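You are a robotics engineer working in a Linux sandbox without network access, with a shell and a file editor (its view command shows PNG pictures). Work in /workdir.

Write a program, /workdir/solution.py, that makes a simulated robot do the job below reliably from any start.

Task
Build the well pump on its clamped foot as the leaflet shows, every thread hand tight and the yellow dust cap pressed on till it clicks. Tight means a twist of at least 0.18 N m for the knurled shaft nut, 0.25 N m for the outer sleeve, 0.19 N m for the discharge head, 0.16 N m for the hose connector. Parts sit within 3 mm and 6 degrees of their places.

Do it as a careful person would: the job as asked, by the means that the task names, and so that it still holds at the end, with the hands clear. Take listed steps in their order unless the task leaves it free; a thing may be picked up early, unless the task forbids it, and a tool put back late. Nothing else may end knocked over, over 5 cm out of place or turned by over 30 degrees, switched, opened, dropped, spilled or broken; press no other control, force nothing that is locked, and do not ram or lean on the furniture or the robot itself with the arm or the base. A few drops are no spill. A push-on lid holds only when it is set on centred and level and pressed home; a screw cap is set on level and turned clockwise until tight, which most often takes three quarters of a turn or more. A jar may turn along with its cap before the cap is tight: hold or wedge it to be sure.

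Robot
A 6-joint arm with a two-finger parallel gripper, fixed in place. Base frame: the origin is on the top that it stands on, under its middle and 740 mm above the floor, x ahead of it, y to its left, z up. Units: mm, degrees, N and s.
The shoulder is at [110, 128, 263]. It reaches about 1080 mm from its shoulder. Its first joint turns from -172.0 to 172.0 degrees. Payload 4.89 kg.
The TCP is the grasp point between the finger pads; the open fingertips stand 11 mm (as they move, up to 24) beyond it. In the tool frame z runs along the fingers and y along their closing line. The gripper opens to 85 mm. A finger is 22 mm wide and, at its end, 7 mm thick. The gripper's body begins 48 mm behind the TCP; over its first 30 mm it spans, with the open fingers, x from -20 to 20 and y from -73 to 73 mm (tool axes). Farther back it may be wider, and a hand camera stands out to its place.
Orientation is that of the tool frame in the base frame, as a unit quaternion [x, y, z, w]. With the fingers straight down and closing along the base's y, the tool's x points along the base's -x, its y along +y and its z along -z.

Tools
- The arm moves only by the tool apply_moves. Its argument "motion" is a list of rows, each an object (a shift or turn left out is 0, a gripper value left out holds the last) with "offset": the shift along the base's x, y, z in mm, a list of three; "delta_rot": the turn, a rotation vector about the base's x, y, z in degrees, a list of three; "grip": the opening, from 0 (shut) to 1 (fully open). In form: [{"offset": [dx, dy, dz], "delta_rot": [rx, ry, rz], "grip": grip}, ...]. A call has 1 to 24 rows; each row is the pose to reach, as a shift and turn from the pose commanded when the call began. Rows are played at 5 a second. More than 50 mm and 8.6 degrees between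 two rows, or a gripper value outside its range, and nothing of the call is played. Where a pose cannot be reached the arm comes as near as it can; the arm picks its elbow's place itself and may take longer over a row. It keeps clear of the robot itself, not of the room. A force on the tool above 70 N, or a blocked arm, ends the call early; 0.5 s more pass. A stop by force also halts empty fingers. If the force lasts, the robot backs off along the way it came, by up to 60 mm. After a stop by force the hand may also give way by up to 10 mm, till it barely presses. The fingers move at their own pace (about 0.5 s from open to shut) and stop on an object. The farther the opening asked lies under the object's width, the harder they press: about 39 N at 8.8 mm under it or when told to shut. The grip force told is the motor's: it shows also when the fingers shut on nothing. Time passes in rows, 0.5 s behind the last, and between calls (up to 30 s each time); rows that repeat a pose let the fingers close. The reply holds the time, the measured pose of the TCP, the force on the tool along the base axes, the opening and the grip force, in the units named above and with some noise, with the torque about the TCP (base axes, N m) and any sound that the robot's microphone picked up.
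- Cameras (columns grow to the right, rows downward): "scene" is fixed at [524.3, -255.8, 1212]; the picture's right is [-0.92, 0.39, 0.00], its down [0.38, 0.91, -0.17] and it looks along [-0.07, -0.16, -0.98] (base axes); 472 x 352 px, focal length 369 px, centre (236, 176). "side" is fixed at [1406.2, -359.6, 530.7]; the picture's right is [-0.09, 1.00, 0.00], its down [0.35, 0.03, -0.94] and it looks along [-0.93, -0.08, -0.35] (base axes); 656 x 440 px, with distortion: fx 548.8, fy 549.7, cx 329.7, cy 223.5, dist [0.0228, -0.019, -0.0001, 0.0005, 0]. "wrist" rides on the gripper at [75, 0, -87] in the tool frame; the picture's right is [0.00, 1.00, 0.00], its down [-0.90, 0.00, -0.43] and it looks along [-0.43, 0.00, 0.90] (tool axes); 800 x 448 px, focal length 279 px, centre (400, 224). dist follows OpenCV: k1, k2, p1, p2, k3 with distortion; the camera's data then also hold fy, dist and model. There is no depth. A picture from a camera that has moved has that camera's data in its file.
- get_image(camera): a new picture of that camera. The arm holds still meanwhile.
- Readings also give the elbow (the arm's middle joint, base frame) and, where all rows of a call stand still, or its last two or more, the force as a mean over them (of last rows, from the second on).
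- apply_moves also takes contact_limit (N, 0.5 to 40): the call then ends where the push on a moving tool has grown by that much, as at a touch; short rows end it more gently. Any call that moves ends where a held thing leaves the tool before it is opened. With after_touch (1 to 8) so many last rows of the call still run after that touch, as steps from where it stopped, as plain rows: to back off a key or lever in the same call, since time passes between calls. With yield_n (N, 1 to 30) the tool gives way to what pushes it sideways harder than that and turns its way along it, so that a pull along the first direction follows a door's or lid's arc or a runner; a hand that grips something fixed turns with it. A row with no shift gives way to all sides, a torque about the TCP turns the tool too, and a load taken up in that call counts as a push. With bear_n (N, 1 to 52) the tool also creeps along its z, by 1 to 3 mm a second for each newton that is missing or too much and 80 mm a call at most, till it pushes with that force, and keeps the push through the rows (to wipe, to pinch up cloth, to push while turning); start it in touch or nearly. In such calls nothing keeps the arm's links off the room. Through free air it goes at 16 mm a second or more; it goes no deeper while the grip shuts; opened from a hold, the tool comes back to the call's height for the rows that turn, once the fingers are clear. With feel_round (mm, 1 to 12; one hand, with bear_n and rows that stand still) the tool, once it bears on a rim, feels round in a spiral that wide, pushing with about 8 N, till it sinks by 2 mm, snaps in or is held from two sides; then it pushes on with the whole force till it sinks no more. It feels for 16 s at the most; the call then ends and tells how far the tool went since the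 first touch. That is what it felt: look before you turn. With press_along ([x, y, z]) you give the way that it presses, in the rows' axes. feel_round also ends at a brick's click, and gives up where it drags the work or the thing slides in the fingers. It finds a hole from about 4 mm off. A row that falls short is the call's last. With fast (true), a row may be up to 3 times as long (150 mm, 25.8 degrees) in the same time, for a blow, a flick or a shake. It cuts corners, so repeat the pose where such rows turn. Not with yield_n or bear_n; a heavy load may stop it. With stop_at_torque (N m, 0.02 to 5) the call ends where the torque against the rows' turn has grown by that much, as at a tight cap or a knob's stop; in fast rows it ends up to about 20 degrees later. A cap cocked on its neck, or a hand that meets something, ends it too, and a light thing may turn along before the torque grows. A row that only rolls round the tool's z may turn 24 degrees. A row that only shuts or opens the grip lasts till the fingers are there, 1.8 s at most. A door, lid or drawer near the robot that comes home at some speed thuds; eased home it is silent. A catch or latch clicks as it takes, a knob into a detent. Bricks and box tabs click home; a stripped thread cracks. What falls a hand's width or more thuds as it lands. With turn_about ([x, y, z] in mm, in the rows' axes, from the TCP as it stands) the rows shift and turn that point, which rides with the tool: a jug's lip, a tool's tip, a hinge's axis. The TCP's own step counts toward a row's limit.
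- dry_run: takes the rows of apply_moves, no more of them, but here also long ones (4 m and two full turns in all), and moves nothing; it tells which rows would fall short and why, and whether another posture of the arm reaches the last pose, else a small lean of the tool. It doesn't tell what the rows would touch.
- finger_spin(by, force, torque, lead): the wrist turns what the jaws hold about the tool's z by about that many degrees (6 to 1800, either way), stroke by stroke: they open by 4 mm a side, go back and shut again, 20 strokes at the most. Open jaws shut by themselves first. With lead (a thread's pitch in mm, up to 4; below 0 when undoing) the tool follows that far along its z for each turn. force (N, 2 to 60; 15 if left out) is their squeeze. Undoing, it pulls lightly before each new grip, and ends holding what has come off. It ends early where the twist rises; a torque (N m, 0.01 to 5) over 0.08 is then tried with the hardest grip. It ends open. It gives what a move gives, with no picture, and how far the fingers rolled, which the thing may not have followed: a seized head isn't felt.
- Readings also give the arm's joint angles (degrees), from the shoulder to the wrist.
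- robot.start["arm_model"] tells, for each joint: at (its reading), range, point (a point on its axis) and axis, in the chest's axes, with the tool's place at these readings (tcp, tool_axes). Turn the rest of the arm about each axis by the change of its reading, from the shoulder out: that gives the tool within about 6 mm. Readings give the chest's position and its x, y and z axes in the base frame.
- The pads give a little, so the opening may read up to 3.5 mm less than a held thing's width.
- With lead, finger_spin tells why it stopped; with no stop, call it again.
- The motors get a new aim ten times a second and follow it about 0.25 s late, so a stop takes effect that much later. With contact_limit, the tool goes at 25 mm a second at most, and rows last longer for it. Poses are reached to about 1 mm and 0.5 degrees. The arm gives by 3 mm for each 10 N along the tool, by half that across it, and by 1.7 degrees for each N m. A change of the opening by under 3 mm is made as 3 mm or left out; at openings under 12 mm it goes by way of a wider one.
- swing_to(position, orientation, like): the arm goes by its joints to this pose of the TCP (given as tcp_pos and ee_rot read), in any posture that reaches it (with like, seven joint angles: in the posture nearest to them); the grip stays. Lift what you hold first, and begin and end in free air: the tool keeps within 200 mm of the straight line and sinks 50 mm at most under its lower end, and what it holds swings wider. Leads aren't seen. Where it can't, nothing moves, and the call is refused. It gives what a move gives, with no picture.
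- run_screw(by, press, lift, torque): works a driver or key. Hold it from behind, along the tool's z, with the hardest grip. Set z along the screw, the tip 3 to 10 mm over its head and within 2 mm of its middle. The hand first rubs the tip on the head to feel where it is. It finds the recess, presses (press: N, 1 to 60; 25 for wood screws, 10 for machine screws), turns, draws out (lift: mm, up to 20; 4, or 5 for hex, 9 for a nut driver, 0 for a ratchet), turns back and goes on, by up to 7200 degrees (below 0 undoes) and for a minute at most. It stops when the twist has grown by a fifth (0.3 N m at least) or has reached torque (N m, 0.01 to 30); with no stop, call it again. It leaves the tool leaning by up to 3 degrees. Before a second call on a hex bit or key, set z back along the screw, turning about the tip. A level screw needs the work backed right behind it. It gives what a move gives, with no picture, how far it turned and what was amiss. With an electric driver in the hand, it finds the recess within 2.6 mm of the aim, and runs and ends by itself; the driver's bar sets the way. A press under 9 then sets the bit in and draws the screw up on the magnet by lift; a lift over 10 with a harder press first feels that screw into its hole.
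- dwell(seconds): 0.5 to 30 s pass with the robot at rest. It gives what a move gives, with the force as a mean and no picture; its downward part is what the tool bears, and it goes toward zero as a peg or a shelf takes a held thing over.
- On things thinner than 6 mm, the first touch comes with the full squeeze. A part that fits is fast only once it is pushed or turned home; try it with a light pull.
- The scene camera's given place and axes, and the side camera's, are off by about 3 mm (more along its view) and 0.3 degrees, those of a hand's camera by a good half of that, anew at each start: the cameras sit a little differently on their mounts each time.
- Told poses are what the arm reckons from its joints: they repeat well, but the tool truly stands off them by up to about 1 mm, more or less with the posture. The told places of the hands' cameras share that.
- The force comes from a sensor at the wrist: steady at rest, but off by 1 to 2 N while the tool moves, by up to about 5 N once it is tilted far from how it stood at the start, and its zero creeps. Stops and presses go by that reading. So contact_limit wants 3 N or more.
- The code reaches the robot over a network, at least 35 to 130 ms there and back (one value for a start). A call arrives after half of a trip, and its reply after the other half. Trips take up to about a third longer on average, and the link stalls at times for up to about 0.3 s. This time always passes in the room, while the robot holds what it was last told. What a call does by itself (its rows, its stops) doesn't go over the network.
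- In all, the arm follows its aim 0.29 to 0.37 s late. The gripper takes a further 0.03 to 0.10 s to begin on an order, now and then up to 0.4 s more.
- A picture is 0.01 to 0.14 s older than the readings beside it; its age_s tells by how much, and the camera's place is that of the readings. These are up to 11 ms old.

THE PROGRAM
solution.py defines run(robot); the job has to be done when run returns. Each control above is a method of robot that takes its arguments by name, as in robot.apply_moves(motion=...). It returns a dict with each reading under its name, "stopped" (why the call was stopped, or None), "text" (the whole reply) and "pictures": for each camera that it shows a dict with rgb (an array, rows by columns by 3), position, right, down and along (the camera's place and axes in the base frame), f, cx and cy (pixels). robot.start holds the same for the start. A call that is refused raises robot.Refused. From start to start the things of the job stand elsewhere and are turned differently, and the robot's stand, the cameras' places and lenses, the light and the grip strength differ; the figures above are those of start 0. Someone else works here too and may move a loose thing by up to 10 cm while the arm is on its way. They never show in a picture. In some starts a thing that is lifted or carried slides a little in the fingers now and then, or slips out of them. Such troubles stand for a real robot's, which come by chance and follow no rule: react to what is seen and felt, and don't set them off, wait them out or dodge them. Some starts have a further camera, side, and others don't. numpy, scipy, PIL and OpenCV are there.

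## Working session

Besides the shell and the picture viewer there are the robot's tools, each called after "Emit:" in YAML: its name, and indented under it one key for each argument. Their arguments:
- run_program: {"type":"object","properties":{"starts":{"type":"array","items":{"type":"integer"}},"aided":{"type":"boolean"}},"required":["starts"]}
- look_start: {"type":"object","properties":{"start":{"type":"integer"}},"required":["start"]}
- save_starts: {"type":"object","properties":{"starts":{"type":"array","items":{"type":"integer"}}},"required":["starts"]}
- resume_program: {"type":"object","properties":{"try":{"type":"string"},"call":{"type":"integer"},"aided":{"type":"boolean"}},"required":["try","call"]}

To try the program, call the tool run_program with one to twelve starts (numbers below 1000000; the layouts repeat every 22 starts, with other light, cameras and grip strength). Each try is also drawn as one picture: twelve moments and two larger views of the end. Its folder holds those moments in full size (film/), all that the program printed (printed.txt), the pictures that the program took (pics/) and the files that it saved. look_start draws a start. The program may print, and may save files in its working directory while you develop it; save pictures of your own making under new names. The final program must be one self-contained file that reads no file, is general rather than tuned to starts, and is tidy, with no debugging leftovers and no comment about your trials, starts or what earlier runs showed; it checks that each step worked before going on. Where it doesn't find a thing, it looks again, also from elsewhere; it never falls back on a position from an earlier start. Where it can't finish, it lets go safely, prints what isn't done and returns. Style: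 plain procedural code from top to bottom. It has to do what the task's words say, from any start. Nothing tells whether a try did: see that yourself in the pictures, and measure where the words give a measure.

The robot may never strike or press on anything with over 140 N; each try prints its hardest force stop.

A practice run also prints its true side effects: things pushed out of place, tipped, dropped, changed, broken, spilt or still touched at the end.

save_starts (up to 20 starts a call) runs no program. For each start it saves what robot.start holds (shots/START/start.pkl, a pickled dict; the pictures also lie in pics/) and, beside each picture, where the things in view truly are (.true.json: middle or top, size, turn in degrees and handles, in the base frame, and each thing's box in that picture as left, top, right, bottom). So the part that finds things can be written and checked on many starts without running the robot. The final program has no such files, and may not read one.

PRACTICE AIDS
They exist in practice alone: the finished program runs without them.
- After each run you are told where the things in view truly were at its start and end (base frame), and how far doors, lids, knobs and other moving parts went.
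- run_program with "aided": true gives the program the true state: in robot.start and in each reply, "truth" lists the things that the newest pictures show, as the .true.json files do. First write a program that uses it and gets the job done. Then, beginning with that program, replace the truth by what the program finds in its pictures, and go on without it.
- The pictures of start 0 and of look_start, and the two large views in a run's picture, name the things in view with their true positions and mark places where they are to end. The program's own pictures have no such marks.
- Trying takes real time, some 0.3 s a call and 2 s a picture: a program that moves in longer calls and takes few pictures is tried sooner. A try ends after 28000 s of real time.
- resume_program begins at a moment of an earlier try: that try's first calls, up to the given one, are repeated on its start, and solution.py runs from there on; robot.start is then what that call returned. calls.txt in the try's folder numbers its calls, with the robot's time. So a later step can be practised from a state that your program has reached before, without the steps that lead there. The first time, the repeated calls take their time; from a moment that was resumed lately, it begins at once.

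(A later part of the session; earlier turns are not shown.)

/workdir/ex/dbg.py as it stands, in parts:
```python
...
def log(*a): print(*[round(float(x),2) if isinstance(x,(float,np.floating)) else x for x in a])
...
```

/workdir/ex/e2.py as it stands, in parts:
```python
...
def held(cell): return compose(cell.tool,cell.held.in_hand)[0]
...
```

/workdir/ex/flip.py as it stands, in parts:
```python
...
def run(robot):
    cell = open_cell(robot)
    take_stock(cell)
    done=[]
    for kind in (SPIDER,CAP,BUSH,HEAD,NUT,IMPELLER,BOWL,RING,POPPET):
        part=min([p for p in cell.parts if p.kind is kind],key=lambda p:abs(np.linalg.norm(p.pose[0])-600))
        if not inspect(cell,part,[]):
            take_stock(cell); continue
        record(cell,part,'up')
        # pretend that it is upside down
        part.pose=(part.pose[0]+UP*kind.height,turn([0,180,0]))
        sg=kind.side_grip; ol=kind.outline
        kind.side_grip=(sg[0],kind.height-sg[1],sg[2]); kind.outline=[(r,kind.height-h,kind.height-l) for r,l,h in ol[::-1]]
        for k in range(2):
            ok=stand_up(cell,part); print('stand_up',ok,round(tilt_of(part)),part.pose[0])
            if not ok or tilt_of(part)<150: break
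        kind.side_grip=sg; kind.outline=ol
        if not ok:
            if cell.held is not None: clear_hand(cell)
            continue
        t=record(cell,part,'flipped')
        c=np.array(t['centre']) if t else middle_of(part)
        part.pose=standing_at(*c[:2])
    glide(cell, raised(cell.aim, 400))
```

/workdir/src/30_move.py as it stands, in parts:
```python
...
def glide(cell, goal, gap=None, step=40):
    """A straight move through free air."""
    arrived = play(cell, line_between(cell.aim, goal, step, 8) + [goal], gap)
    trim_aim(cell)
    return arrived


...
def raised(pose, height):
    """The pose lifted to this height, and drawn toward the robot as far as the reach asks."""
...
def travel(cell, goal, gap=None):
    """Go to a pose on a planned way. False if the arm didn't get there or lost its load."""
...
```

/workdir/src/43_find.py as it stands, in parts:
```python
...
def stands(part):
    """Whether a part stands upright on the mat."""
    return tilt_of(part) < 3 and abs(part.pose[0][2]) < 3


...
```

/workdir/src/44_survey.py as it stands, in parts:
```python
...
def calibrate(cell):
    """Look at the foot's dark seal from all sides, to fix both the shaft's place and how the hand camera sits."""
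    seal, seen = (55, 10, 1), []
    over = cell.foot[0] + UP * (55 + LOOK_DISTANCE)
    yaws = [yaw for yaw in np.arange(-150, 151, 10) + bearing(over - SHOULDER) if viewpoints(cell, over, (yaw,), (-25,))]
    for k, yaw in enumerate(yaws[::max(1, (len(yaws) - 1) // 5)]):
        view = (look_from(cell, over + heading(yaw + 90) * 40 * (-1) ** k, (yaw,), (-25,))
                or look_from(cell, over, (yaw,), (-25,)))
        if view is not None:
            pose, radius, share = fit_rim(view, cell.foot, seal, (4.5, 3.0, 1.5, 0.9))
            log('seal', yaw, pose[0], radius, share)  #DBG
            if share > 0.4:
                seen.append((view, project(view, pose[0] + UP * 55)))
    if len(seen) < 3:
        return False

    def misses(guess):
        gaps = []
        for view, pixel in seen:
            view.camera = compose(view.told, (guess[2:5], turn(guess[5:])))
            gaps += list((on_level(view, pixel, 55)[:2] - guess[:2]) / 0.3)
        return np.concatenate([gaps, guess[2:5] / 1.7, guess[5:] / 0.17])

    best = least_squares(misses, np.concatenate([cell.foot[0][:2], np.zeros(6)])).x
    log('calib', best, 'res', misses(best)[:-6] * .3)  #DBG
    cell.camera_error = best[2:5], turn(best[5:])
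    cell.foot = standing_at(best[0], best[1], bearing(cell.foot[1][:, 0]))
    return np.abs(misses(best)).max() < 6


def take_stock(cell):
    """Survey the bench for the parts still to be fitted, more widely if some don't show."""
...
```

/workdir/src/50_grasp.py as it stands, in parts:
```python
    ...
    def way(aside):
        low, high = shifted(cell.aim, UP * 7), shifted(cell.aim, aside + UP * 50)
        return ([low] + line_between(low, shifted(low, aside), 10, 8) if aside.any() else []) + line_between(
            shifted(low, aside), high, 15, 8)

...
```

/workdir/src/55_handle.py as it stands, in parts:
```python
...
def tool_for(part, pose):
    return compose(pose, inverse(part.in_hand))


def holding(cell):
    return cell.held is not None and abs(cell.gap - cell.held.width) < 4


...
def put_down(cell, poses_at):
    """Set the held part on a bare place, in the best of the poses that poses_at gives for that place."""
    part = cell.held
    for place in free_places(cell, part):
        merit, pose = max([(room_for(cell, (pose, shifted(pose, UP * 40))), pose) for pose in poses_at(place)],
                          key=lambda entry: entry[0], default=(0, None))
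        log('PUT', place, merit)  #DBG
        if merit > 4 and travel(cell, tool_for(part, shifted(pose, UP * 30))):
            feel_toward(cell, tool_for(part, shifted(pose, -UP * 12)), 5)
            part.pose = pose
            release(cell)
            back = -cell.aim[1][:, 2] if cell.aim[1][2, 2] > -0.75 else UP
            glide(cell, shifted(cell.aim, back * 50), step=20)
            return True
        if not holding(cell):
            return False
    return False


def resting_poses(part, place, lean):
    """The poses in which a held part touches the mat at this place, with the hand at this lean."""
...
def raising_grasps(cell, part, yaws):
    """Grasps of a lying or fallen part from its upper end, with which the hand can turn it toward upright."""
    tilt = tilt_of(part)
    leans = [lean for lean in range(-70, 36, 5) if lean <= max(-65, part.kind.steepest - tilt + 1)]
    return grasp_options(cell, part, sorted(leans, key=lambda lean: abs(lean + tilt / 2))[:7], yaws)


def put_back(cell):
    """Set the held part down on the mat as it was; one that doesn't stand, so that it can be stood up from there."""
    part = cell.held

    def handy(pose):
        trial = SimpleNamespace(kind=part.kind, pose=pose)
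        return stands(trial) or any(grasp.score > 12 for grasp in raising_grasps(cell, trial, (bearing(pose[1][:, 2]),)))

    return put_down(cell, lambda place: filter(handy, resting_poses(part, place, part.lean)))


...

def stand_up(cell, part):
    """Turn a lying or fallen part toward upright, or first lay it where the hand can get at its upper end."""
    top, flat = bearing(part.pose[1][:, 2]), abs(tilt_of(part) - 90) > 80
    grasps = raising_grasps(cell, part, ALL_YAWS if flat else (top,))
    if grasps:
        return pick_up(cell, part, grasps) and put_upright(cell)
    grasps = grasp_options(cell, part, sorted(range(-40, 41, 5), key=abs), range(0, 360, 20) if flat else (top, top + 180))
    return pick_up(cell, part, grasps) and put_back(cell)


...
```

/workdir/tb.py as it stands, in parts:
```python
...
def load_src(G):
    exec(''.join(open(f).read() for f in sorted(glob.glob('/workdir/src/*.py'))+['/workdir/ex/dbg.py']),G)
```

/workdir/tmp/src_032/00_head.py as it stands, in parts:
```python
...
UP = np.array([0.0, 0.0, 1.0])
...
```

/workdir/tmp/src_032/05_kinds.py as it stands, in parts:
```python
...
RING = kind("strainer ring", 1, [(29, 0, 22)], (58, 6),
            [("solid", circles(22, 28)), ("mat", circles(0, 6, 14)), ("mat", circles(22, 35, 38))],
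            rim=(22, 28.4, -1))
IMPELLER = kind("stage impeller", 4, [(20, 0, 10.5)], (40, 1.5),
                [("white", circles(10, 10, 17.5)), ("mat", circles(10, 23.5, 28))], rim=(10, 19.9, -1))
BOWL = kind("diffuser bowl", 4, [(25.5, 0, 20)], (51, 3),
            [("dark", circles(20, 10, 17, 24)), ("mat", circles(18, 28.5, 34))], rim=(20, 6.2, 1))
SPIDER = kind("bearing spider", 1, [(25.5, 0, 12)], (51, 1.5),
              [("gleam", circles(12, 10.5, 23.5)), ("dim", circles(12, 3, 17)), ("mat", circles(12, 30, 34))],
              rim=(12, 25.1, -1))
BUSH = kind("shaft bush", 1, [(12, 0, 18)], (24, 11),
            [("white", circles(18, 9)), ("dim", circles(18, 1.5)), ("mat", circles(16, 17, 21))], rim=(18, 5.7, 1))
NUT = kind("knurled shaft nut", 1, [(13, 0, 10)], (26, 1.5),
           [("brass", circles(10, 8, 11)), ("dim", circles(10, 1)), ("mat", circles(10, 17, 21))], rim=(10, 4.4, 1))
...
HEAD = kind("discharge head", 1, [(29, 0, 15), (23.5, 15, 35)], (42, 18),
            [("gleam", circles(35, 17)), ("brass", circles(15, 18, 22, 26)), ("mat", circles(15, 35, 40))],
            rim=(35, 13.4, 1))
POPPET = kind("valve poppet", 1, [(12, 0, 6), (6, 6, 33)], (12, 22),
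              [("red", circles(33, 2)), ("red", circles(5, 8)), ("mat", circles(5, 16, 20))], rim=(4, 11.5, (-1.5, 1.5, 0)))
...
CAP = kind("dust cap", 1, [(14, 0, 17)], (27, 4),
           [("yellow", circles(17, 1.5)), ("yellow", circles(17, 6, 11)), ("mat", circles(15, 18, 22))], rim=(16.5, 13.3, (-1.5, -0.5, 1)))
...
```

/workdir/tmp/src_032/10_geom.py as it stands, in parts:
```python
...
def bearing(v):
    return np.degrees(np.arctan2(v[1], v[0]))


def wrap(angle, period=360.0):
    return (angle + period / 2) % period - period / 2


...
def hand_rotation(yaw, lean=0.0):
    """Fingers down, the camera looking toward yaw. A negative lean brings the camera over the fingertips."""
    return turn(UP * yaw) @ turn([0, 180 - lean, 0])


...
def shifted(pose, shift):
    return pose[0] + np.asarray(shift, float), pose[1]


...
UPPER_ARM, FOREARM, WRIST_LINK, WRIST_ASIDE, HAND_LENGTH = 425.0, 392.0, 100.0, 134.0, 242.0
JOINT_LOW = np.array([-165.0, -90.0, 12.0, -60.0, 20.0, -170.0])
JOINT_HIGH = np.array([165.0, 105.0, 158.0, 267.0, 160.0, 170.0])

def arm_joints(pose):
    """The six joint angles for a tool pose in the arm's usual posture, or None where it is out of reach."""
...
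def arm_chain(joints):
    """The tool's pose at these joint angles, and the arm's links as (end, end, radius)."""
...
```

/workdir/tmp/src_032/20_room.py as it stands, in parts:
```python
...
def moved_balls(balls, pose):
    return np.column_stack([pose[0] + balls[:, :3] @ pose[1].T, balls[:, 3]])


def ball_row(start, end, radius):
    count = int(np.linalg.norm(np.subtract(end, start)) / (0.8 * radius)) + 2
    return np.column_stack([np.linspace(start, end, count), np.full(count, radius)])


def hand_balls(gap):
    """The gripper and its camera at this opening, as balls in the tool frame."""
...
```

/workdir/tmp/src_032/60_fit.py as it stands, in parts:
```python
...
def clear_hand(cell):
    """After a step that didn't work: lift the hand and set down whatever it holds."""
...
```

Emit:
run_program:
  starts: [19,20,21,2]
  aided: true

```text
start 19: the program crashed; ended at 117 s after 74 calls; force stops 0; side effects: wp cap is still touched; picture: runs/034_start19/film.png
truly, at the start (base frame, mm): strainer ring middle [595.0, -532.0, 11.0], turned -159.0 degrees; stage impeller middle [333.0, -273.0, 5.0], turned 20.0 degrees; diffuser bowl middle [546.0, -324.0, 10.0], turned 97.0 degrees; stage impeller middle [834.0, -394.0, 5.0], turned -123.0 degrees; diffuser bowl middle [471.0, -132.0, 10.0], turned 176.0 degrees; stage impeller middle [641.0, -386.0, 5.0], turned -130.0 degrees; diffuser bowl middle [684.0, -623.0, 10.0], turned -24.0 degrees; stage impeller middle [720.0, -266.0, 5.0], turned 109.0 degrees; diffuser bowl middle [745.0, -357.0, 10.0], turned -12.0 degrees; bearing spider middle [550.0, -454.0, 6.0], turned -134.0 degrees; shaft bush middle [546.0, -176.0, 9.0], turned 30.0 degrees; valve poppet middle [401.0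, -66.0, 17.0], turned -145.0 degrees; knurled shaft nut middle [586.0, -236.0, 5.0], turned -132.0 degrees; outer sleeve middle [543.0, -66.0, 30.0], turned -165.0 degrees; discharge head middle [209.0, -245.0, 18.0], turned 171.0 degrees; hose connector middle [363.0, -125.0, 16.0], turned -153.0 degrees
truly, at the end (base frame, mm): strainer ring middle [595.0, -532.0, 11.0], turned -159.0 degrees; stage impeller middle [333.0, -273.0, 5.0], turned 20.0 degrees; diffuser bowl middle [546.0, -324.0, 10.0], turned 97.0 degrees; stage impeller middle [834.0, -394.0, 5.0], turned -123.0 degrees; diffuser bowl middle [471.0, -132.0, 10.0], turned 176.0 degrees; stage impeller middle [641.0, -386.0, 5.0], turned -130.0 degrees; diffuser bowl middle [684.0, -623.0, 10.0], turned -24.0 degrees; stage impeller middle [720.0, -266.0, 5.0], turned 109.0 degrees; diffuser bowl middle [745.0, -357.0, 10.0], turned -12.0 degrees; bearing spider middle [550.0, -454.0, 6.0], turned -134.0 degrees; shaft bush middle [546.0, -176.0, 9.0], turned 30.0 degrees; valve poppet middle [401.0, -66.0, 17.0], turned -145.0 degrees; knurled shaft nut middle [586.0, -236.0, 5.0], turned -132.0 degrees; outer sleeve middle [543.0, -66.0, 30.0], turned -165.0 degrees; discharge head middle [209.0, -245.0, 18.0], turned 171.0 degrees; hose connector middle [363.0, -125.0, 16.0], turned -153.0 degrees
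leaflet [ 432.09 -507.66  125.64] 1.35
foot 0.95 [ 432.52 -216.48  135.  ]
seal -180.16 [ 429.87 -220.      0.  ] 9.84 0.76
seal -120.16 [ 431.77 -220.5     0.  ] 9.81 0.79
seal -60.16 [ 433.3 -219.1    0. ] 9.79 0.76
seal -0.16 [ 432.29 -217.19    0.  ] 9.83 0.79
seal 59.84 [ 430.73 -216.88    0.  ] 9.82 0.79
seal 119.84 [ 429.26 -218.34    0.  ] 9.77 0.76
calib [ 431.2  -218.67   -1.21   -1.1     0.1     0.04   -0.05    0.05] res [-0.02  0.08 -0.07 -0.01  0.23 -0.01 -0.16  0.02  0.08 -0.06 -0.06 -0.02]
17 nut 1.00/0 rin 0.99/1 bus 0.99/3 pop 0.99/0 imp 0.97/1 imp 0.97/1 imp 0.96/2 cap 0.96/-1 bow 0.95/3 bow 0.94/2 bow 0.94/4 spi 0.94/1 bow 0.93/3 imp 0.93/2 sle 0.92/2 con 0.99/1 hea 0.81/7
rim [-0.86  0.3  -6.  ] 0.08 0.92
REC up bearing spider ([550.0, -454.0, 6.0], 0, -134.0) 3
PICK bearing spider [ 550.39 -453.37   12.  ] 60.0 -65.0 1.26
    t 88.6 [559.9, -469.8, 97.8] F [1.3, -2.1, -1.0] g 65.1 0.0  ["out of reach, approached as far as the arm can: row 14 (row 14: the arm would meet the robot's body; short by 9.0 mm and 3.0 degrees)"]
stand_up False 180 [ 550.39 -453.37   12.  ]
rim [ 0.12  0.74 -8.5 ] 0.12 0.97
REC up dust cap None 3
PICK dust cap [368.77  -9.48  17.  ] 10.0 -65.0 4.77
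Traceback (most recent call last):
  File "solution.py", line 1493, in run
    ok=stand_up(cell,part); print('stand_up',ok,round(tilt_of(part)),part.pose[0])
  File "solution.py", line 1106, in stand_up
    return pick_up(cell, part, grasps) and put_upright(cell)
                                           ~~~~~~~~~~~^^^^^^
  File "solution.py", line 1095, in put_upright
    for lean in [ideal] * (ideal < 62) + [lean for lean in (60, 55, 50, 45) if lean < ideal and not part.kind.lies]:
                ~~~~~~~~^~~~~~~~~~~~~~
TypeError: can't multiply sequence by non-int of type 'numpy.bool'

start 20: the program crashed; ended at 123 s after 78 calls; force stops 0; side effects: wp cap is still touched; picture: runs/034_start20/film.png
truly, at the start (base frame, mm): strainer ring middle [308.0, -297.0, 11.0], turned 27.0 degrees; stage impeller middle [342.0, -661.0, 5.0], turned -86.0 degrees; diffuser bowl middle [410.0, -368.0, 10.0], turned -167.0 degrees; stage impeller middle [418.0, -469.0, 5.0], turned -121.0 degrees; diffuser bowl middle [210.0, -733.0, 10.0], turned 109.0 degrees; stage impeller middle [182.0, -445.0, 5.0], turned 105.0 degrees; diffuser bowl middle [175.0, -863.0, 10.0], turned -132.0 degrees; stage impeller middle [428.0, -668.0, 5.0], turned 44.0 degrees; diffuser bowl middle [307.0, -575.0, 10.0], turned 7.0 degrees; bearing spider middle [153.0, -573.0, 6.0], turned -179.0 degrees; shaft bush middle [273.0, -756.0, 9.0], turned -22.0 degrees; valve poppet middle [325.0, -200.0, 16.0], turned -129.0 degrees; knurled shaft nut middle [360.0, -84.0, 5.0], turned -139.0 degrees; outer sleeve middle [469.0, -247.0, 29.0], turned 69.0 degrees; discharge head middle [73.0, -333.0, 17.0], turned -124.0 degrees; hose connector middle [381.0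, -580.0, 16.0], turned -158.0 degrees
truly, at the end (base frame, mm): strainer ring middle [308.0, -297.0, 11.0], turned 27.0 degrees; stage impeller middle [342.0, -661.0, 5.0], turned -86.0 degrees; diffuser bowl middle [410.0, -368.0, 10.0], turned -167.0 degrees; stage impeller middle [418.0, -469.0, 5.0], turned -121.0 degrees; diffuser bowl middle [210.0, -733.0, 10.0], turned 109.0 degrees; stage impeller middle [182.0, -445.0, 5.0], turned 105.0 degrees; diffuser bowl middle [175.0, -863.0, 10.0], turned -132.0 degrees; stage impeller middle [428.0, -668.0, 5.0], turned 44.0 degrees; diffuser bowl middle [307.0, -575.0, 10.0], turned 7.0 degrees; bearing spider middle [225.0, -522.0, 6.0], turned -176.0 degrees; shaft bush middle [273.0, -756.0, 9.0], turned -22.0 degrees; valve poppet middle [325.0, -200.0, 16.0], turned -129.0 degrees; knurled shaft nut middle [360.0, -84.0, 5.0], turned -139.0 degrees; outer sleeve middle [469.0, -247.0, 29.0], turned 69.0 degrees; discharge head middle [73.0, -333.0, 17.0], turned -124.0 degrees; hose connector middle [381.0, -580.0, 16.0], turned -158.0 degrees
leaflet [  61.54 -682.94   84.75] 1.32
foot 0.95 [ 299.65 -410.32   88.52]
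seal -209.71 [ 298.73 -407.58    0.  ] 10.01 0.71
seal -149.71 [ 298.28 -410.35    0.  ] 9.97 0.79
seal -89.71 [ 298.88 -410.99    0.  ] 10.0 0.75
seal -29.71 [ 301.33 -410.2     0.  ] 10.01 0.78
seal 30.29 [ 301.59 -409.28    0.  ] 9.98 0.72
seal 90.29 [ 299.65 -407.56    0.  ] 9.95 0.75
calib [ 299.74 -409.34    0.35   -1.51    2.52    0.06    0.02   -0.04] res [ 0.04  0.15  0.03 -0.14 -0.04  0.04  0.05  0.   -0.03 -0.07 -0.06  0.02]
17 nut 1.00/1 bus 1.00/1 rin 0.99/1 pop 0.97/1 imp 0.97/2 imp 0.96/0 spi 0.96/1 imp 0.95/1 sle 0.94/2 bow 0.94/2 bow 0.94/4 bow 0.92/3 imp 0.92/1 bow 0.91/1 hea 0.91/4 cap 0.86/-1 con 1.00/1
rim [-0.54  1.43 -6.  ] 0.11 0.94
REC up bearing spider ([153.0, -573.0, 6.0], 0, -179.0) 3
PICK bearing spider [ 152.78 -572.68   12.  ] 270.0 -65.0 3.75
   bad grip t 92.4 [152.6, -582.2, 20.1] F [3.5, 0.0, -1.8] g 39.2 0.0  
stand_up False 180 [ 152.78 -572.68   12.  ]
rim [-0.18  1.28 -8.5 ] 0.16 1.0
REC up dust cap None 3
PICK dust cap [288.59 -75.35  17.  ] 310.0 -65.0 4.99
Traceback (most recent call last):
  File "solution.py", line 1493, in run
    ok=stand_up(cell,part); print('stand_up',ok,round(tilt_of(part)),part.pose[0])
  File "solution.py", line 1106, in stand_up
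    return pick_up(cell, part, grasps) and put_upright(cell)
                                           ~~~~~~~~~~~^^^^^^
  File "solution.py", line 1095, in put_upright
    for lean in [ideal] * (ideal < 62) + [lean for lean in (60, 55, 50, 45) if lean < ideal and not part.kind.lies]:
                ~~~~~~~~^~~~~~~~~~~~~~
TypeError: can't multiply sequence by non-int of type 'numpy.bool'

start 21: the program crashed; ended at 148 s after 82 calls; force stops 0; side effects: wp cap is still touched; picture: runs/034_start21/film.png
truly, at the start (base frame, mm): strainer ring middle [615.0, -186.0, 11.0], turned 142.0 degrees; stage impeller middle [553.0, 62.0, 5.0], turned 114.0 degrees; diffuser bowl middle [721.0, -183.0, 10.0], turned -93.0 degrees; stage impeller middle [614.0, -94.0, 5.0], turned -115.0 degrees; diffuser bowl middle [748.0, 98.0, 10.0], turned -43.0 degrees; stage impeller middle [895.0, -50.0, 5.0], turned 18.0 degrees; diffuser bowl middle [718.0, -61.0, 10.0], turned -59.0 degrees; stage impeller middle [820.0, -44.0, 5.0], turned 21.0 degrees; diffuser bowl middle [1000.0, -46.0, 10.0], turned -59.0 degrees; bearing spider middle [596.0, -284.0, 6.0], turned -76.0 degrees; shaft bush middle [893.0, -223.0, 9.0], turned 136.0 degrees; valve poppet middle [613.0, -27.0, 17.0], turned 159.0 degrees; knurled shaft nut middle [416.0, -148.0, 5.0], turned 83.0 degrees; outer sleeve middle [452.0, -251.0, 30.0], turned 41.0 degrees; discharge head middle [184.0, -87.0, 18.0], turned -156.0 degrees; hose connector middle [480.0, -34.0, 16.0], turned -113.0 degrees
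truly, at the end (base frame, mm): strainer ring middle [615.0, -186.0, 11.0], turned 142.0 degrees; stage impeller middle [553.0, 62.0, 5.0], turned 114.0 degrees; diffuser bowl middle [721.0, -183.0, 10.0], turned -93.0 degrees; stage impeller middle [614.0, -94.0, 5.0], turned -115.0 degrees; diffuser bowl middle [748.0, 98.0, 10.0], turned -43.0 degrees; stage impeller middle [895.0, -50.0, 5.0], turned 18.0 degrees; diffuser bowl middle [718.0, -61.0, 10.0], turned -59.0 degrees; stage impeller middle [820.0, -44.0, 5.0], turned 21.0 degrees; diffuser bowl middle [1000.0, -46.0, 10.0], turned -59.0 degrees; bearing spider middle [559.0, -223.0, 6.0], turned -79.0 degrees; shaft bush middle [893.0, -223.0, 9.0], turned 136.0 degrees; valve poppet middle [613.0, -27.0, 17.0], turned 159.0 degrees; knurled shaft nut middle [416.0, -148.0, 5.0], turned 83.0 degrees; outer sleeve middle [452.0, -251.0, 30.0], turned 41.0 degrees; discharge head middle [184.0, -87.0, 18.0], turned -156.0 degrees; hose connector middle [480.0, -34.0, 16.0], turned -113.0 degrees
leaflet [ 727.72 -341.05  178.14] 1.64
foot 0.95 [508.23 -97.31  -0.48]
seal -162.25 [512.29 -99.18   0.  ] 9.64 0.74
seal -102.25 [511.19 -97.75   0.  ] 9.68 0.76
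seal -42.25 [508.95 -97.95   0.  ] 9.67 0.75
seal 17.75 [ 508.37 -100.05    0.  ] 9.67 0.78
seal 77.75 [ 509.68 -101.49    0.  ] 9.69 0.75
seal 137.75 [ 511.63 -101.12    0.  ] 9.64 0.75
calib [510.35 -99.58  -0.23   1.71   0.15  -0.07  -0.01  -0.02] res [-0.04  0.03  0.11 -0.04 -0.05  0.1  -0.01 -0.12  0.01  0.01 -0.03  0.02]
17 hea 0.99/2 nut 0.99/2 rin 0.99/1 pop 0.96/0 imp 0.95/1 cap 0.95/-1 bow 0.94/2 bus 0.94/2 bow 0.94/2 imp 0.94/2 imp 0.94/2 bow 0.94/4 sle 0.93/3 imp 0.93/1 spi 0.92/2 bow 0.92/5 con 0.93/2
rim [ 0.08 -2.28 -6.  ] 0.13 0.89
REC up bearing spider ([596.0, -284.0, 6.0], 0, -76.0) 3
PICK bearing spider [ 596.5  -283.91   12.  ] 280.0 0.0 19.02
   bad grip t 114.7 [596.4, -284.3, 22.7] F [-0.3, 0.0, 0.4] g 39.4 0.1  
stand_up False 180 [ 596.5  -283.91   12.  ]
rim [ 1.16  0.3  -8.5 ] 0.09 0.96
REC up dust cap None 3
PICK dust cap [323.96 -97.51  17.  ] 280.0 -65.0 4.83
Traceback (most recent call last):
  File "solution.py", line 1493, in run
    ok=stand_up(cell,part); print('stand_up',ok,round(tilt_of(part)),part.pose[0])
  File "solution.py", line 1106, in stand_up
    return pick_up(cell, part, grasps) and put_upright(cell)
                                           ~~~~~~~~~~~^^^^^^
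  File "solution.py", line 1095, in put_upright
    for lean in [ideal] * (ideal < 62) + [lean for lean in (60, 55, 50, 45) if lean < ideal and not part.kind.lies]:
                ~~~~~~~~^~~~~~~~~~~~~~
TypeError: can't multiply sequence by non-int of type 'numpy.bool'

start 2: the program crashed; ended at 136 s after 77 calls; force stops 0; side effects: wp cap is still touched; picture: runs/034_start2/film.png
truly, at the start (base frame, mm): strainer ring middle [277.0, -485.0, 11.0], turned -128.0 degrees; stage impeller middle [416.0, -207.0, 5.0], turned 173.0 degrees; diffuser bowl middle [229.0, -54.0, 10.0], turned 26.0 degrees; stage impeller middle [579.0, -583.0, 5.0], turned 39.0 degrees; diffuser bowl middle [563.0, -477.0, 10.0], turned 130.0 degrees; stage impeller middle [385.0, -576.0, 5.0], turned 6.0 degrees; diffuser bowl middle [485.0, -388.0, 10.0], turned -174.0 degrees; stage impeller middle [575.0, -334.0, 5.0], turned 172.0 degrees; diffuser bowl middle [389.0, -374.0, 10.0], turned -132.0 degrees; bearing spider middle [663.0, -616.0, 6.0], turned 163.0 degrees; shaft bush middle [669.0, -407.0, 9.0], turned -121.0 degrees; valve poppet middle [270.0, -151.0, 17.0], turned -130.0 degrees; knurled shaft nut middle [356.0, -262.0, 5.0], turned 59.0 degrees; outer sleeve middle [231.0, -409.0, 30.0], turned -174.0 degrees; discharge head middle [100.0, -259.0, 18.0], turned -68.0 degrees; hose connector middle [397.0, -132.0, 16.0], turned 135.0 degrees
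truly, at the end (base frame, mm): strainer ring middle [277.0, -485.0, 11.0], turned -128.0 degrees; stage impeller middle [416.0, -207.0, 5.0], turned 173.0 degrees; diffuser bowl middle [229.0, -54.0, 10.0], turned 26.0 degrees; stage impeller middle [579.0, -583.0, 5.0], turned 39.0 degrees; diffuser bowl middle [563.0, -477.0, 10.0], turned 130.0 degrees; stage impeller middle [385.0, -576.0, 5.0], turned 6.0 degrees; diffuser bowl middle [485.0, -388.0, 10.0], turned -174.0 degrees; stage impeller middle [575.0, -334.0, 5.0], turned 172.0 degrees; diffuser bowl middle [389.0, -374.0, 10.0], turned -132.0 degrees; bearing spider middle [663.0, -616.0, 6.0], turned 163.0 degrees; shaft bush middle [669.0, -407.0, 9.0], turned -121.0 degrees; valve poppet middle [270.0, -151.0, 17.0], turned -130.0 degrees; knurled shaft nut middle [356.0, -262.0, 5.0], turned 59.0 degrees; outer sleeve middle [231.0, -409.0, 30.0], turned -174.0 degrees; discharge head middle [100.0, -259.0, 18.0], turned -68.0 degrees; hose connector middle [397.0, -132.0, 16.0], turned 135.0 degrees
 -290.05    1.5     0.38    1.46   -0.02    0.06    0.06] res [-0.05 -0.01  0.05  0.02 -0.03  0.07 -0.02  0.05  0.14 -0.15 -0.09  0.03]
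17 bus 0.99/4 hea 0.97/3 pop 0.97/2 imp 0.96/1 sle 0.96/1 imp 0.95/2 imp 0.95/0 bow 0.95/1 spi 0.95/2 imp 0.95/2 bow 0.94/3 bow 0.94/1 bow 0.94/5 nut 0.94/3 cap 0.93/-1 rin 0.90/1 con 0.99/2
rim [ 0.11  1.16 -6.  ] 0.11 0.88
REC up bearing spider ([663.0, -616.0, 6.0], 0, 163.0) 3
PICK bearing spider [ 663.15 -616.41   12.  ] 50.0 -65.0 1.57
    t 101.5 [668.9, -609.4, 102.7] F [1.3, -3.7, 0.3] g 65.3 0.0  ["out of reach, approached as far as the arm can: row 11 (row 11: the arm would meet the robot's body; short by 15.0 mm and 1.0 degrees)"]
PICK bearing spider [ 663.15 -616.41   12.  ] 60.0 -65.0 0.99
    t 103.2 [668.9, -609.5, 102.7] F [1.4, -4.1, 0.2] g 65.3 0.0  ["out of reach, approached as far as the arm can: row 1 (row 1: the arm would meet the robot's body; short by 9.0 mm and 2.0 degrees)"]
stand_up False 180 [ 663.15 -616.41   12.  ]
rim [ 0.67  0.18 -8.5 ] 0.13 0.93
REC up dust cap None 3
PICK dust cap [ 151.39 -322.95   17.  ] 320.0 0.0 18.56
PUT [ 491.17 -271.47    0.  ] 0
PUT [ 470.94 -293.63    0.  ] 0
PUT [ 393.9  -467.02    0.  ] 0
PUT [ 416.06 -487.25    0.  ] 0
PUT [ 373.68 -489.18    0.  ] 0
PUT [ 428.56 -295.56    0.  ] 0
PUT [ 458.44 -485.32    0.  ] 0
PUT [ 436.29 -465.09    0.  ] 0
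PUT [ 450.72 -315.79    0.  ] 0
PUT [ 513.32 -291.7     0.  ] 0
PUT [ 371.75 -446.8     0.  ] 0
PUT [ 493.1  -313.85    0.  ] 0
stand_up False 180 [ 151.39 -322.95   17.  ]
PUT [ 491.17 -271.47    0.  ] 0
PUT [ 470.94 -293.63    0.  ] 0
PUT [ 393.9  -467.02    0.  ] 0
PUT [ 416.06 -487.25    0.  ] 0
PUT [ 373.68 -489.18    0.  ] 0
PUT [ 428.56 -295.56    0.  ] 0
PUT [ 458.44 -485.32    0.  ] 0
PUT [ 436.29 -465.09    0.  ] 0
PUT [ 450.72 -315.79    0.  ] 0
PUT [ 513.32 -291.7     0.  ] 0
PUT [ 371.75 -446.8     0.  ] 0
PUT [ 493.1  -313.85    0.  ] 0
Traceback (most recent call last):
  File "solution.py", line 1497, in run
    if cell.held is not None: clear_hand(cell)
                              ~~~~~~~~~~^^^^^^
  File "solution.py", line 1388, in clear_hand
    raise Unfinished(f"there is no place to set the {cell.held.kind.name} down")
<run_path>.Unfinished: there is no place to set the dust cap down
```

```bash
cd /workdir; cat > tmp/sc.py <<'E'
from tb import *
load_src(globals())
def gaps(pose):
    j=arm_joints(pose); L=arm_chain(j)[1]; links=[ball_row(*l) for l in L]
    hand=moved_balls(hand_balls(65),pose)
    def g(a,b): return round((np.linalg.norm(a[:,None,:3]-b[None,:,:3],axis=2)-a[:,3:]-b[:,3]).min())
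    return j.round(0),'hand-fore',g(hand,links[1]),'hand-w1',g(hand,links[2]),'hand-w2',g(hand,links[3]),'w3-fore',g(links[4],links[1]),'w2-fore',g(links[3],links[1]),'low',[round((l[:,2]-l[:,3]).min()) for l in links]
print(gaps((np.array([559.9,-469.8,97.8]),hand_rotation(60,-65))))
print(gaps((np.array([668.9,-609.4,102.7]),hand_rotation(50,-65))))
print(gaps((np.array([152.6,-582.2,20.1]),hand_rotation(270,-65))))
print(gaps((np.array([368,-9,20.1]),hand_rotation(10,-65))))
E
python3 tmp/sc.py; tail -5 runs/034_start2/calls.txt | cut -c1-200; grep -h "out of reach" runs/03[02]_*/printed.txt | cut -c1-230
```

```text
(array([ -36.,   55.,   92.,  160.,  154., -104.]), 'hand-fore', 8, 'hand-w1', 12, 'hand-w2', 23, 'w3-fore', 20, 'w2-fore', 37, 'low', [201, 126, 130, 128, 110])
(array([-39.,  74.,  42., 115., 155., -88.]), 'hand-fore', 15, 'hand-w1', 19, 'hand-w2', 23, 'w3-fore', 19, 'w2-fore', 37, 'low', [201, 155, 159, 159, 114])
(array([-93.,  72.,  45.,  52.,  93.,  -1.]), 'hand-fore', 102, 'hand-w1', 60, 'hand-w2', 23, 'w3-fore', 71, 'w2-fore', 37, 'low', [201, 161, 165, 76, 32])
(array([-12.,  44., 111.,  92., 110., -10.]), 'hand-fore', 76, 'hand-w1', 56, 'hand-w2', 23, 'w3-fore', 65, 'w2-fore', 37, 'low', [201, 160, 164, 76, 32])
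73 124.7 s get_image
74 130.5 s apply_moves
75 133.1 s apply_moves
76 134.8 s apply_moves
77 136.2 s apply_moves
    t 810.8 [189.1, -190.9, 187.5] F [0.4, 0.1, 0.4] g 84.8 0.1  ["out of reach, approached as far as the arm can: row 1 (row 1: the arm would meet the robot's body; short by 36.0 mm and 0.0 degrees)"]
    t 976.7 [302.2, -685.6, 59.7] F [1.0, -0.3, -1.2] g 56.4 0.1  ['out of reach, approached as far as the arm can: row 2 (row 2: joint 3 at its end (1 is at the shoulder); short by 7.0 mm and 0.0 degrees)']
```

```bash
cd /workdir; cat > tmp/ed.py <<'E'
def sub(p,a,b):
    p='/workdir/'+p; s=open(p).read(); assert s.count(a)==1,(p,a,s.count(a)); open(p,'w').write(s.replace(a,b))
def between(p,a,b,new):
    p='/workdir/'+p; s=open(p).read(); i=s.index(a); j=s.index(b,i) if b else len(s); open(p,'w').write(s[:i]+new+s[j:])
E
python3 - <<'E'
import sys; sys.path.insert(0,'tmp')
from ed import *
sub('src/10_geom.py','-60.0, 20.0, -170.0','-60.0, 35.0, -170.0'); sub('src/10_geom.py','267.0, 160.0, 170.0','267.0, 145.0, 170.0')
f='src/55_handle.py'
between(f,'def put_back','def stand_up','''def handy_poses(cell, poses):
    """Those of the held part's poses from which it can be stood up best."""
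    trials = [SimpleNamespace(kind=cell.held.kind, pose=pose) for pose in poses]
    if stands(trials[0]):
        return poses
    merits = [max([grasp.score for grasp in raising_grasps(cell, trial, (bearing(trial.pose[1][:, 2]),))], default=-20)
              for trial in trials]
    return [pose for pose, merit in zip(poses, merits) if merit > max(merits) - 6]


def put_back(cell):
    """Set the held part down on the mat the way up that it was."""
    return put_down(cell, lambda place: handy_poses(cell, resting_poses(cell.held, place, cell.held.lean)))


def put_upright(cell):
    """Set the held part down as nearly upright as the hand can; a flat part falls the rest of the way."""
    part = cell.held
    ideal = wrap(np.degrees(np.arctan2(-part.in_hand[1][0, 2], -part.in_hand[1][2, 2])) - 90) + 90
    leans = [ideal] if part.kind.lies else sorted({min(ideal, lean) for lean in (60, 55, 50, 45)}, reverse=True)
    return any(holding(cell) and put_down(cell, lambda place: resting_poses(part, place, lean)) for lean in leans)


''')
sub(f,'''        log('PUT', place, merit)  #DBG
        if merit > 4 and travel(cell, tool_for(part, shifted(pose, UP * 30))):
''','''        if merit > 4 and travel(cell, tool_for(part, shifted(pose, UP * 30))):
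            log('PUT', place, merit, 'tilt', np.degrees(np.arccos(min(1, pose[1][2, 2]))))  #DBG
''')
sub('ex/flip.py','''    for kind in (SPIDER,CAP,BUSH,HEAD,NUT,IMPELLER,BOWL,RING,POPPET):
''','''    todo=[SPIDER,CAP,BUSH,HEAD,NUT,IMPELLER,BOWL,RING,POPPET]; again=1
    while todo:
        kind=todo.pop(0)
''')
sub('ex/flip.py','''            if cell.held is not None: clear_hand(cell)
''','''            if cell.held is not None: clear_hand(cell)
            if again: again=0; todo.append(kind); take_stock(cell)
''')
sub('ex/flip.py','''    glide(cell, raised(cell.aim, 400))''','''    glide(cell, raised(cell.aim, 400))
    print(' '*3000)''')
sub('src/44_survey.py',"            log('seal', yaw, pose[0], radius, share)  #DBG\n","")
E
./mk < ex/flip.py; python3 -c "import solution"
```

```text
(no output)
```

Emit:
run_program:
  starts: [19,20,21,2]
  aided: true

```text
start 19: the program ran to its end; ended at 685 s after 402 calls; force stops 0; side effects: none; picture: runs/035_start19/film.png
truly, at the start (base frame, mm): strainer ring middle [595.0, -532.0, 11.0], turned -159.0 degrees; stage impeller middle [333.0, -273.0, 5.0], turned 20.0 degrees; diffuser bowl middle [546.0, -324.0, 10.0], turned 97.0 degrees; stage impeller middle [834.0, -394.0, 5.0], turned -123.0 degrees; diffuser bowl middle [471.0, -132.0, 10.0], turned 176.0 degrees; stage impeller middle [641.0, -386.0, 5.0], turned -130.0 degrees; diffuser bowl middle [684.0, -623.0, 10.0], turned -24.0 degrees; stage impeller middle [720.0, -266.0, 5.0], turned 109.0 degrees; diffuser bowl middle [745.0, -357.0, 10.0], turned -12.0 degrees; bearing spider middle [550.0, -454.0, 6.0], turned -134.0 degrees; shaft bush middle [546.0, -176.0, 9.0], turned 30.0 degrees; valve poppet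 middle [401.0, -66.0, 17.0], turned -145.0 degrees; knurled shaft nut middle [586.0, -236.0, 5.0], turned -132.0 degrees; outer sleeve middle [543.0, -66.0, 30.0], turned -165.0 degrees; discharge head middle [209.0, -245.0, 18.0], turned 171.0 degrees; hose connector middle [363.0, -125.0, 16.0], turned -153.0 degrees
truly, at the end (base frame, mm):

start 20: the program ran to its end; ended at 816 s after 459 calls; force stops 0; side effects: none; picture: runs/035_start20/film.png
truly, at the start (base frame, mm): strainer ring middle [308.0, -297.0, 11.0], turned 27.0 degrees; stage impeller middle [342.0, -661.0, 5.0], turned -86.0 degrees; diffuser bowl middle [410.0, -368.0, 10.0], turned -167.0 degrees; stage impeller middle [418.0, -469.0, 5.0], turned -121.0 degrees; diffuser bowl middle [210.0, -733.0, 10.0], turned 109.0 degrees; stage impeller middle [182.0, -445.0, 5.0], turned 105.0 degrees; diffuser bowl middle [175.0, -863.0, 10.0], turned -132.0 degrees; stage impeller middle [428.0, -668.0, 5.0], turned 44.0 degrees; diffuser bowl middle [307.0, -575.0, 10.0], turned 7.0 degrees; bearing spider middle [153.0, -573.0, 6.0], turned -179.0 degrees; shaft bush middle [273.0, -756.0, 9.0], turned -22.0 degrees; valve poppet middle [325.0, -200.0, 16.0], turned -129.0 degrees; knurled shaft nut middle [360.0, -84.0, 5.0], turned -139.0 degrees; outer sleeve middle [469.0, -247.0, 29.0], turned 69.0 degrees; discharge head middle [73.0, -333.0, 17.0], turned -124.0 degrees; hose connector middle [381.0, -580.0, 16.0], turned -158.0 degrees
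truly, at the end (base frame, mm):

start 21: the program crashed; ended at 201 s after 107 calls; force stops 0; side effects: none; picture: runs/035_start21/film.png
truly, at the start (base frame, mm): strainer ring middle [615.0, -186.0, 11.0], turned 142.0 degrees; stage impeller middle [553.0, 62.0, 5.0], turned 114.0 degrees; diffuser bowl middle [721.0, -183.0, 10.0], turned -93.0 degrees; stage impeller middle [614.0, -94.0, 5.0], turned -115.0 degrees; diffuser bowl middle [748.0, 98.0, 10.0], turned -43.0 degrees; stage impeller middle [895.0, -50.0, 5.0], turned 18.0 degrees; diffuser bowl middle [718.0, -61.0, 10.0], turned -59.0 degrees; stage impeller middle [820.0, -44.0, 5.0], turned 21.0 degrees; diffuser bowl middle [1000.0, -46.0, 10.0], turned -59.0 degrees; bearing spider middle [596.0, -284.0, 6.0], turned -76.0 degrees; shaft bush middle [893.0, -223.0, 9.0], turned 136.0 degrees; valve poppet middle [613.0, -27.0, 17.0], turned 159.0 degrees; knurled shaft nut middle [416.0, -148.0, 5.0], turned 83.0 degrees; outer sleeve middle [452.0, -251.0, 30.0], turned 41.0 degrees; discharge head middle [184.0, -87.0, 18.0], turned -156.0 degrees; hose connector middle [480.0, -34.0, 16.0], turned -113.0 degrees
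truly, at the end (base frame, mm): strainer ring middle [615.0, -186.0, 11.0], turned 142.0 degrees; stage impeller middle [553.0, 62.0, 5.0], turned 114.0 degrees; diffuser bowl middle [721.0, -183.0, 10.0], turned -93.0 degrees; stage impeller middle [614.0, -94.0, 5.0], turned -115.0 degrees; diffuser bowl middle [748.0, 98.0, 10.0], turned -43.0 degrees; stage impeller middle [895.0, -50.0, 5.0], turned 18.0 degrees; diffuser bowl middle [718.0, -61.0, 10.0], turned -59.0 degrees; stage impeller middle [820.0, -44.0, 5.0], turned 21.0 degrees; diffuser bowl middle [1000.0, -46.0, 10.0], turned -59.0 degrees; bearing spider middle [245.0, -345.0, 6.0], turned -66.0 degrees; shaft bush middle [893.0, -223.0, 9.0], turned 136.0 degrees; valve poppet middle [613.0, -27.0, 17.0], turned 159.0 degrees; knurled shaft nut middle [416.0, -148.0, 5.0], turned 83.0 degrees; outer sleeve middle [452.0, -251.0, 30.0], turned 41.0 degrees; discharge head middle [184.0, -87.0, 18.0], turned -156.0 degrees; hose connector middle [480.0, -34.0, 16.0], turned -113.0 degrees
te [ 310.07 -394.26   55.97] [371.33  80.09 352.41]
no route [ 310.07 -394.26   55.97] [370.44  52.83 340.37]
no route [ 310.07 -394.26   55.97] [453.79  77.42 352.41]
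no route [ 310.07 -394.26   55.97] [452.9   50.15 340.37]
no route [ 310.07 -394.26   55.97] [618.7   72.06 352.41]
no route [ 310.07 -394.26   55.97] [617.81  44.79 340.37]
no route [ 310.07 -394.26   55.97] [618.7   72.06 352.41]
no route [ 310.07 -394.26   55.97] [617.81  44.79 340.37]
no route [ 310.07 -394.26   55.97] [618.7   72.06 352.41]
no route [ 310.07 -394.26   55.97] [617.81  44.79 340.37]
no route [ 310.07 -394.26   55.97] [ 611.88 -137.83  352.41]
no route [ 310.07 -394.26   55.97] [ 611.   -165.09  340.37]
no route [ 310.07 -394.26   55.97] [ 611.88 -137.83  352.41]
no route [ 310.07 -394.26   55.97] [ 611.   -165.09  340.37]
no route [ 310.07 -394.26   55.97] [ 611.88 -137.83  352.41]
no route [ 310.07 -394.26   55.97] [ 611.   -165.09  340.37]
no route [ 310.07 -394.26   55.97] [ 859.25 -145.86  352.41]
no route [ 310.07 -394.26   55.97] [ 776.8  -143.18  352.41]
no route [ 310.07 -394.26   55.97] [ 775.91 -170.45  340.37]
no route [ 310.07 -394.26   55.97] [866.07  64.03 352.41]
no route [ 310.07 -394.26   55.97] [865.18  36.76 340.37]
no route [ 310.07 -394.26   55.97] [783.61  66.71 352.41]
no route [ 310.07 -394.26   55.97] [782.73  39.44 340.37]
Traceback (most recent call last):
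  File "solution.py", line 1489, in run
    take_stock(cell); continue
    ~~~~~~~~~~^^^^^^
  File "solution.py", line 817, in take_stock
    cell.parts, cell.mat = find_parts(cell, views), mat_places(cell, views)
                           ~~~~~~~~~~^^^^^^^^^^^^^
  File "solution.py", line 665, in find_parts
    sightings(views, kind.marks, places, 2 * wanted.count(kind.name) + 3, yaws.get(kind.name, (0,)))]
    ~~~~~~~~~^^^^^^^^^^^^^^^^^^^^^^^^^^^^^^^^^^^^^^^^^^^^^^^^^^^^^^^^^^^^^^^^^^^^^^^^^^^^^^^^^^^^^^^
  File "solution.py", line 605, in sightings
    spots = spots[likeness(views, marks[:1], spots) > 0.3]
                  ~~~~~~~~^^^^^^^^^^^^^^^^^^^^^^^^^
  File "solution.py", line 598, in likeness
    scores *= [sample(view, tints(view)[colour], there).mean(axis=1) for view in views]
ValueError: operands could not be broadcast together with shapes (0,34924) (0,) (0,34924)

start 2: the program ran to its end; ended at 784 s after 440 calls; force stops 0; side effects: none; picture: runs/035_start2/film.png
truly, at the start (base frame, mm): strainer ring middle [277.0, -485.0, 11.0], turned -128.0 degrees; stage impeller middle [416.0, -207.0, 5.0], turned 173.0 degrees; diffuser bowl middle [229.0, -54.0, 10.0], turned 26.0 degrees; stage impeller middle [579.0, -583.0, 5.0], turned 39.0 degrees; diffuser bowl middle [563.0, -477.0, 10.0], turned 130.0 degrees; stage impeller middle [385.0, -576.0, 5.0], turned 6.0 degrees; diffuser bowl middle [485.0, -388.0, 10.0], turned -174.0 degrees; stage impeller middle [575.0, -334.0, 5.0], turned 172.0 degrees; diffuser bowl middle [389.0, -374.0, 10.0], turned -132.0 degrees; bearing spider middle [663.0, -616.0, 6.0], turned 163.0 degrees; shaft bush middle [669.0, -407.0, 9.0], turned -121.0 degrees; valve poppet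 middle [270.0, -151.0, 17.0], turned -130.0 degrees; knurled shaft nut middle [356.0, -262.0, 5.0], turned 59.0 degrees; outer sleeve middle [231.0, -409.0, 30.0], turned -174.0 degrees; discharge head middle [100.0, -259.0, 18.0], turned -68.0 degrees; hose connector middle [397.0, -132.0, 16.0], turned 135.0 degrees
truly, at the end (base frame, mm):
```

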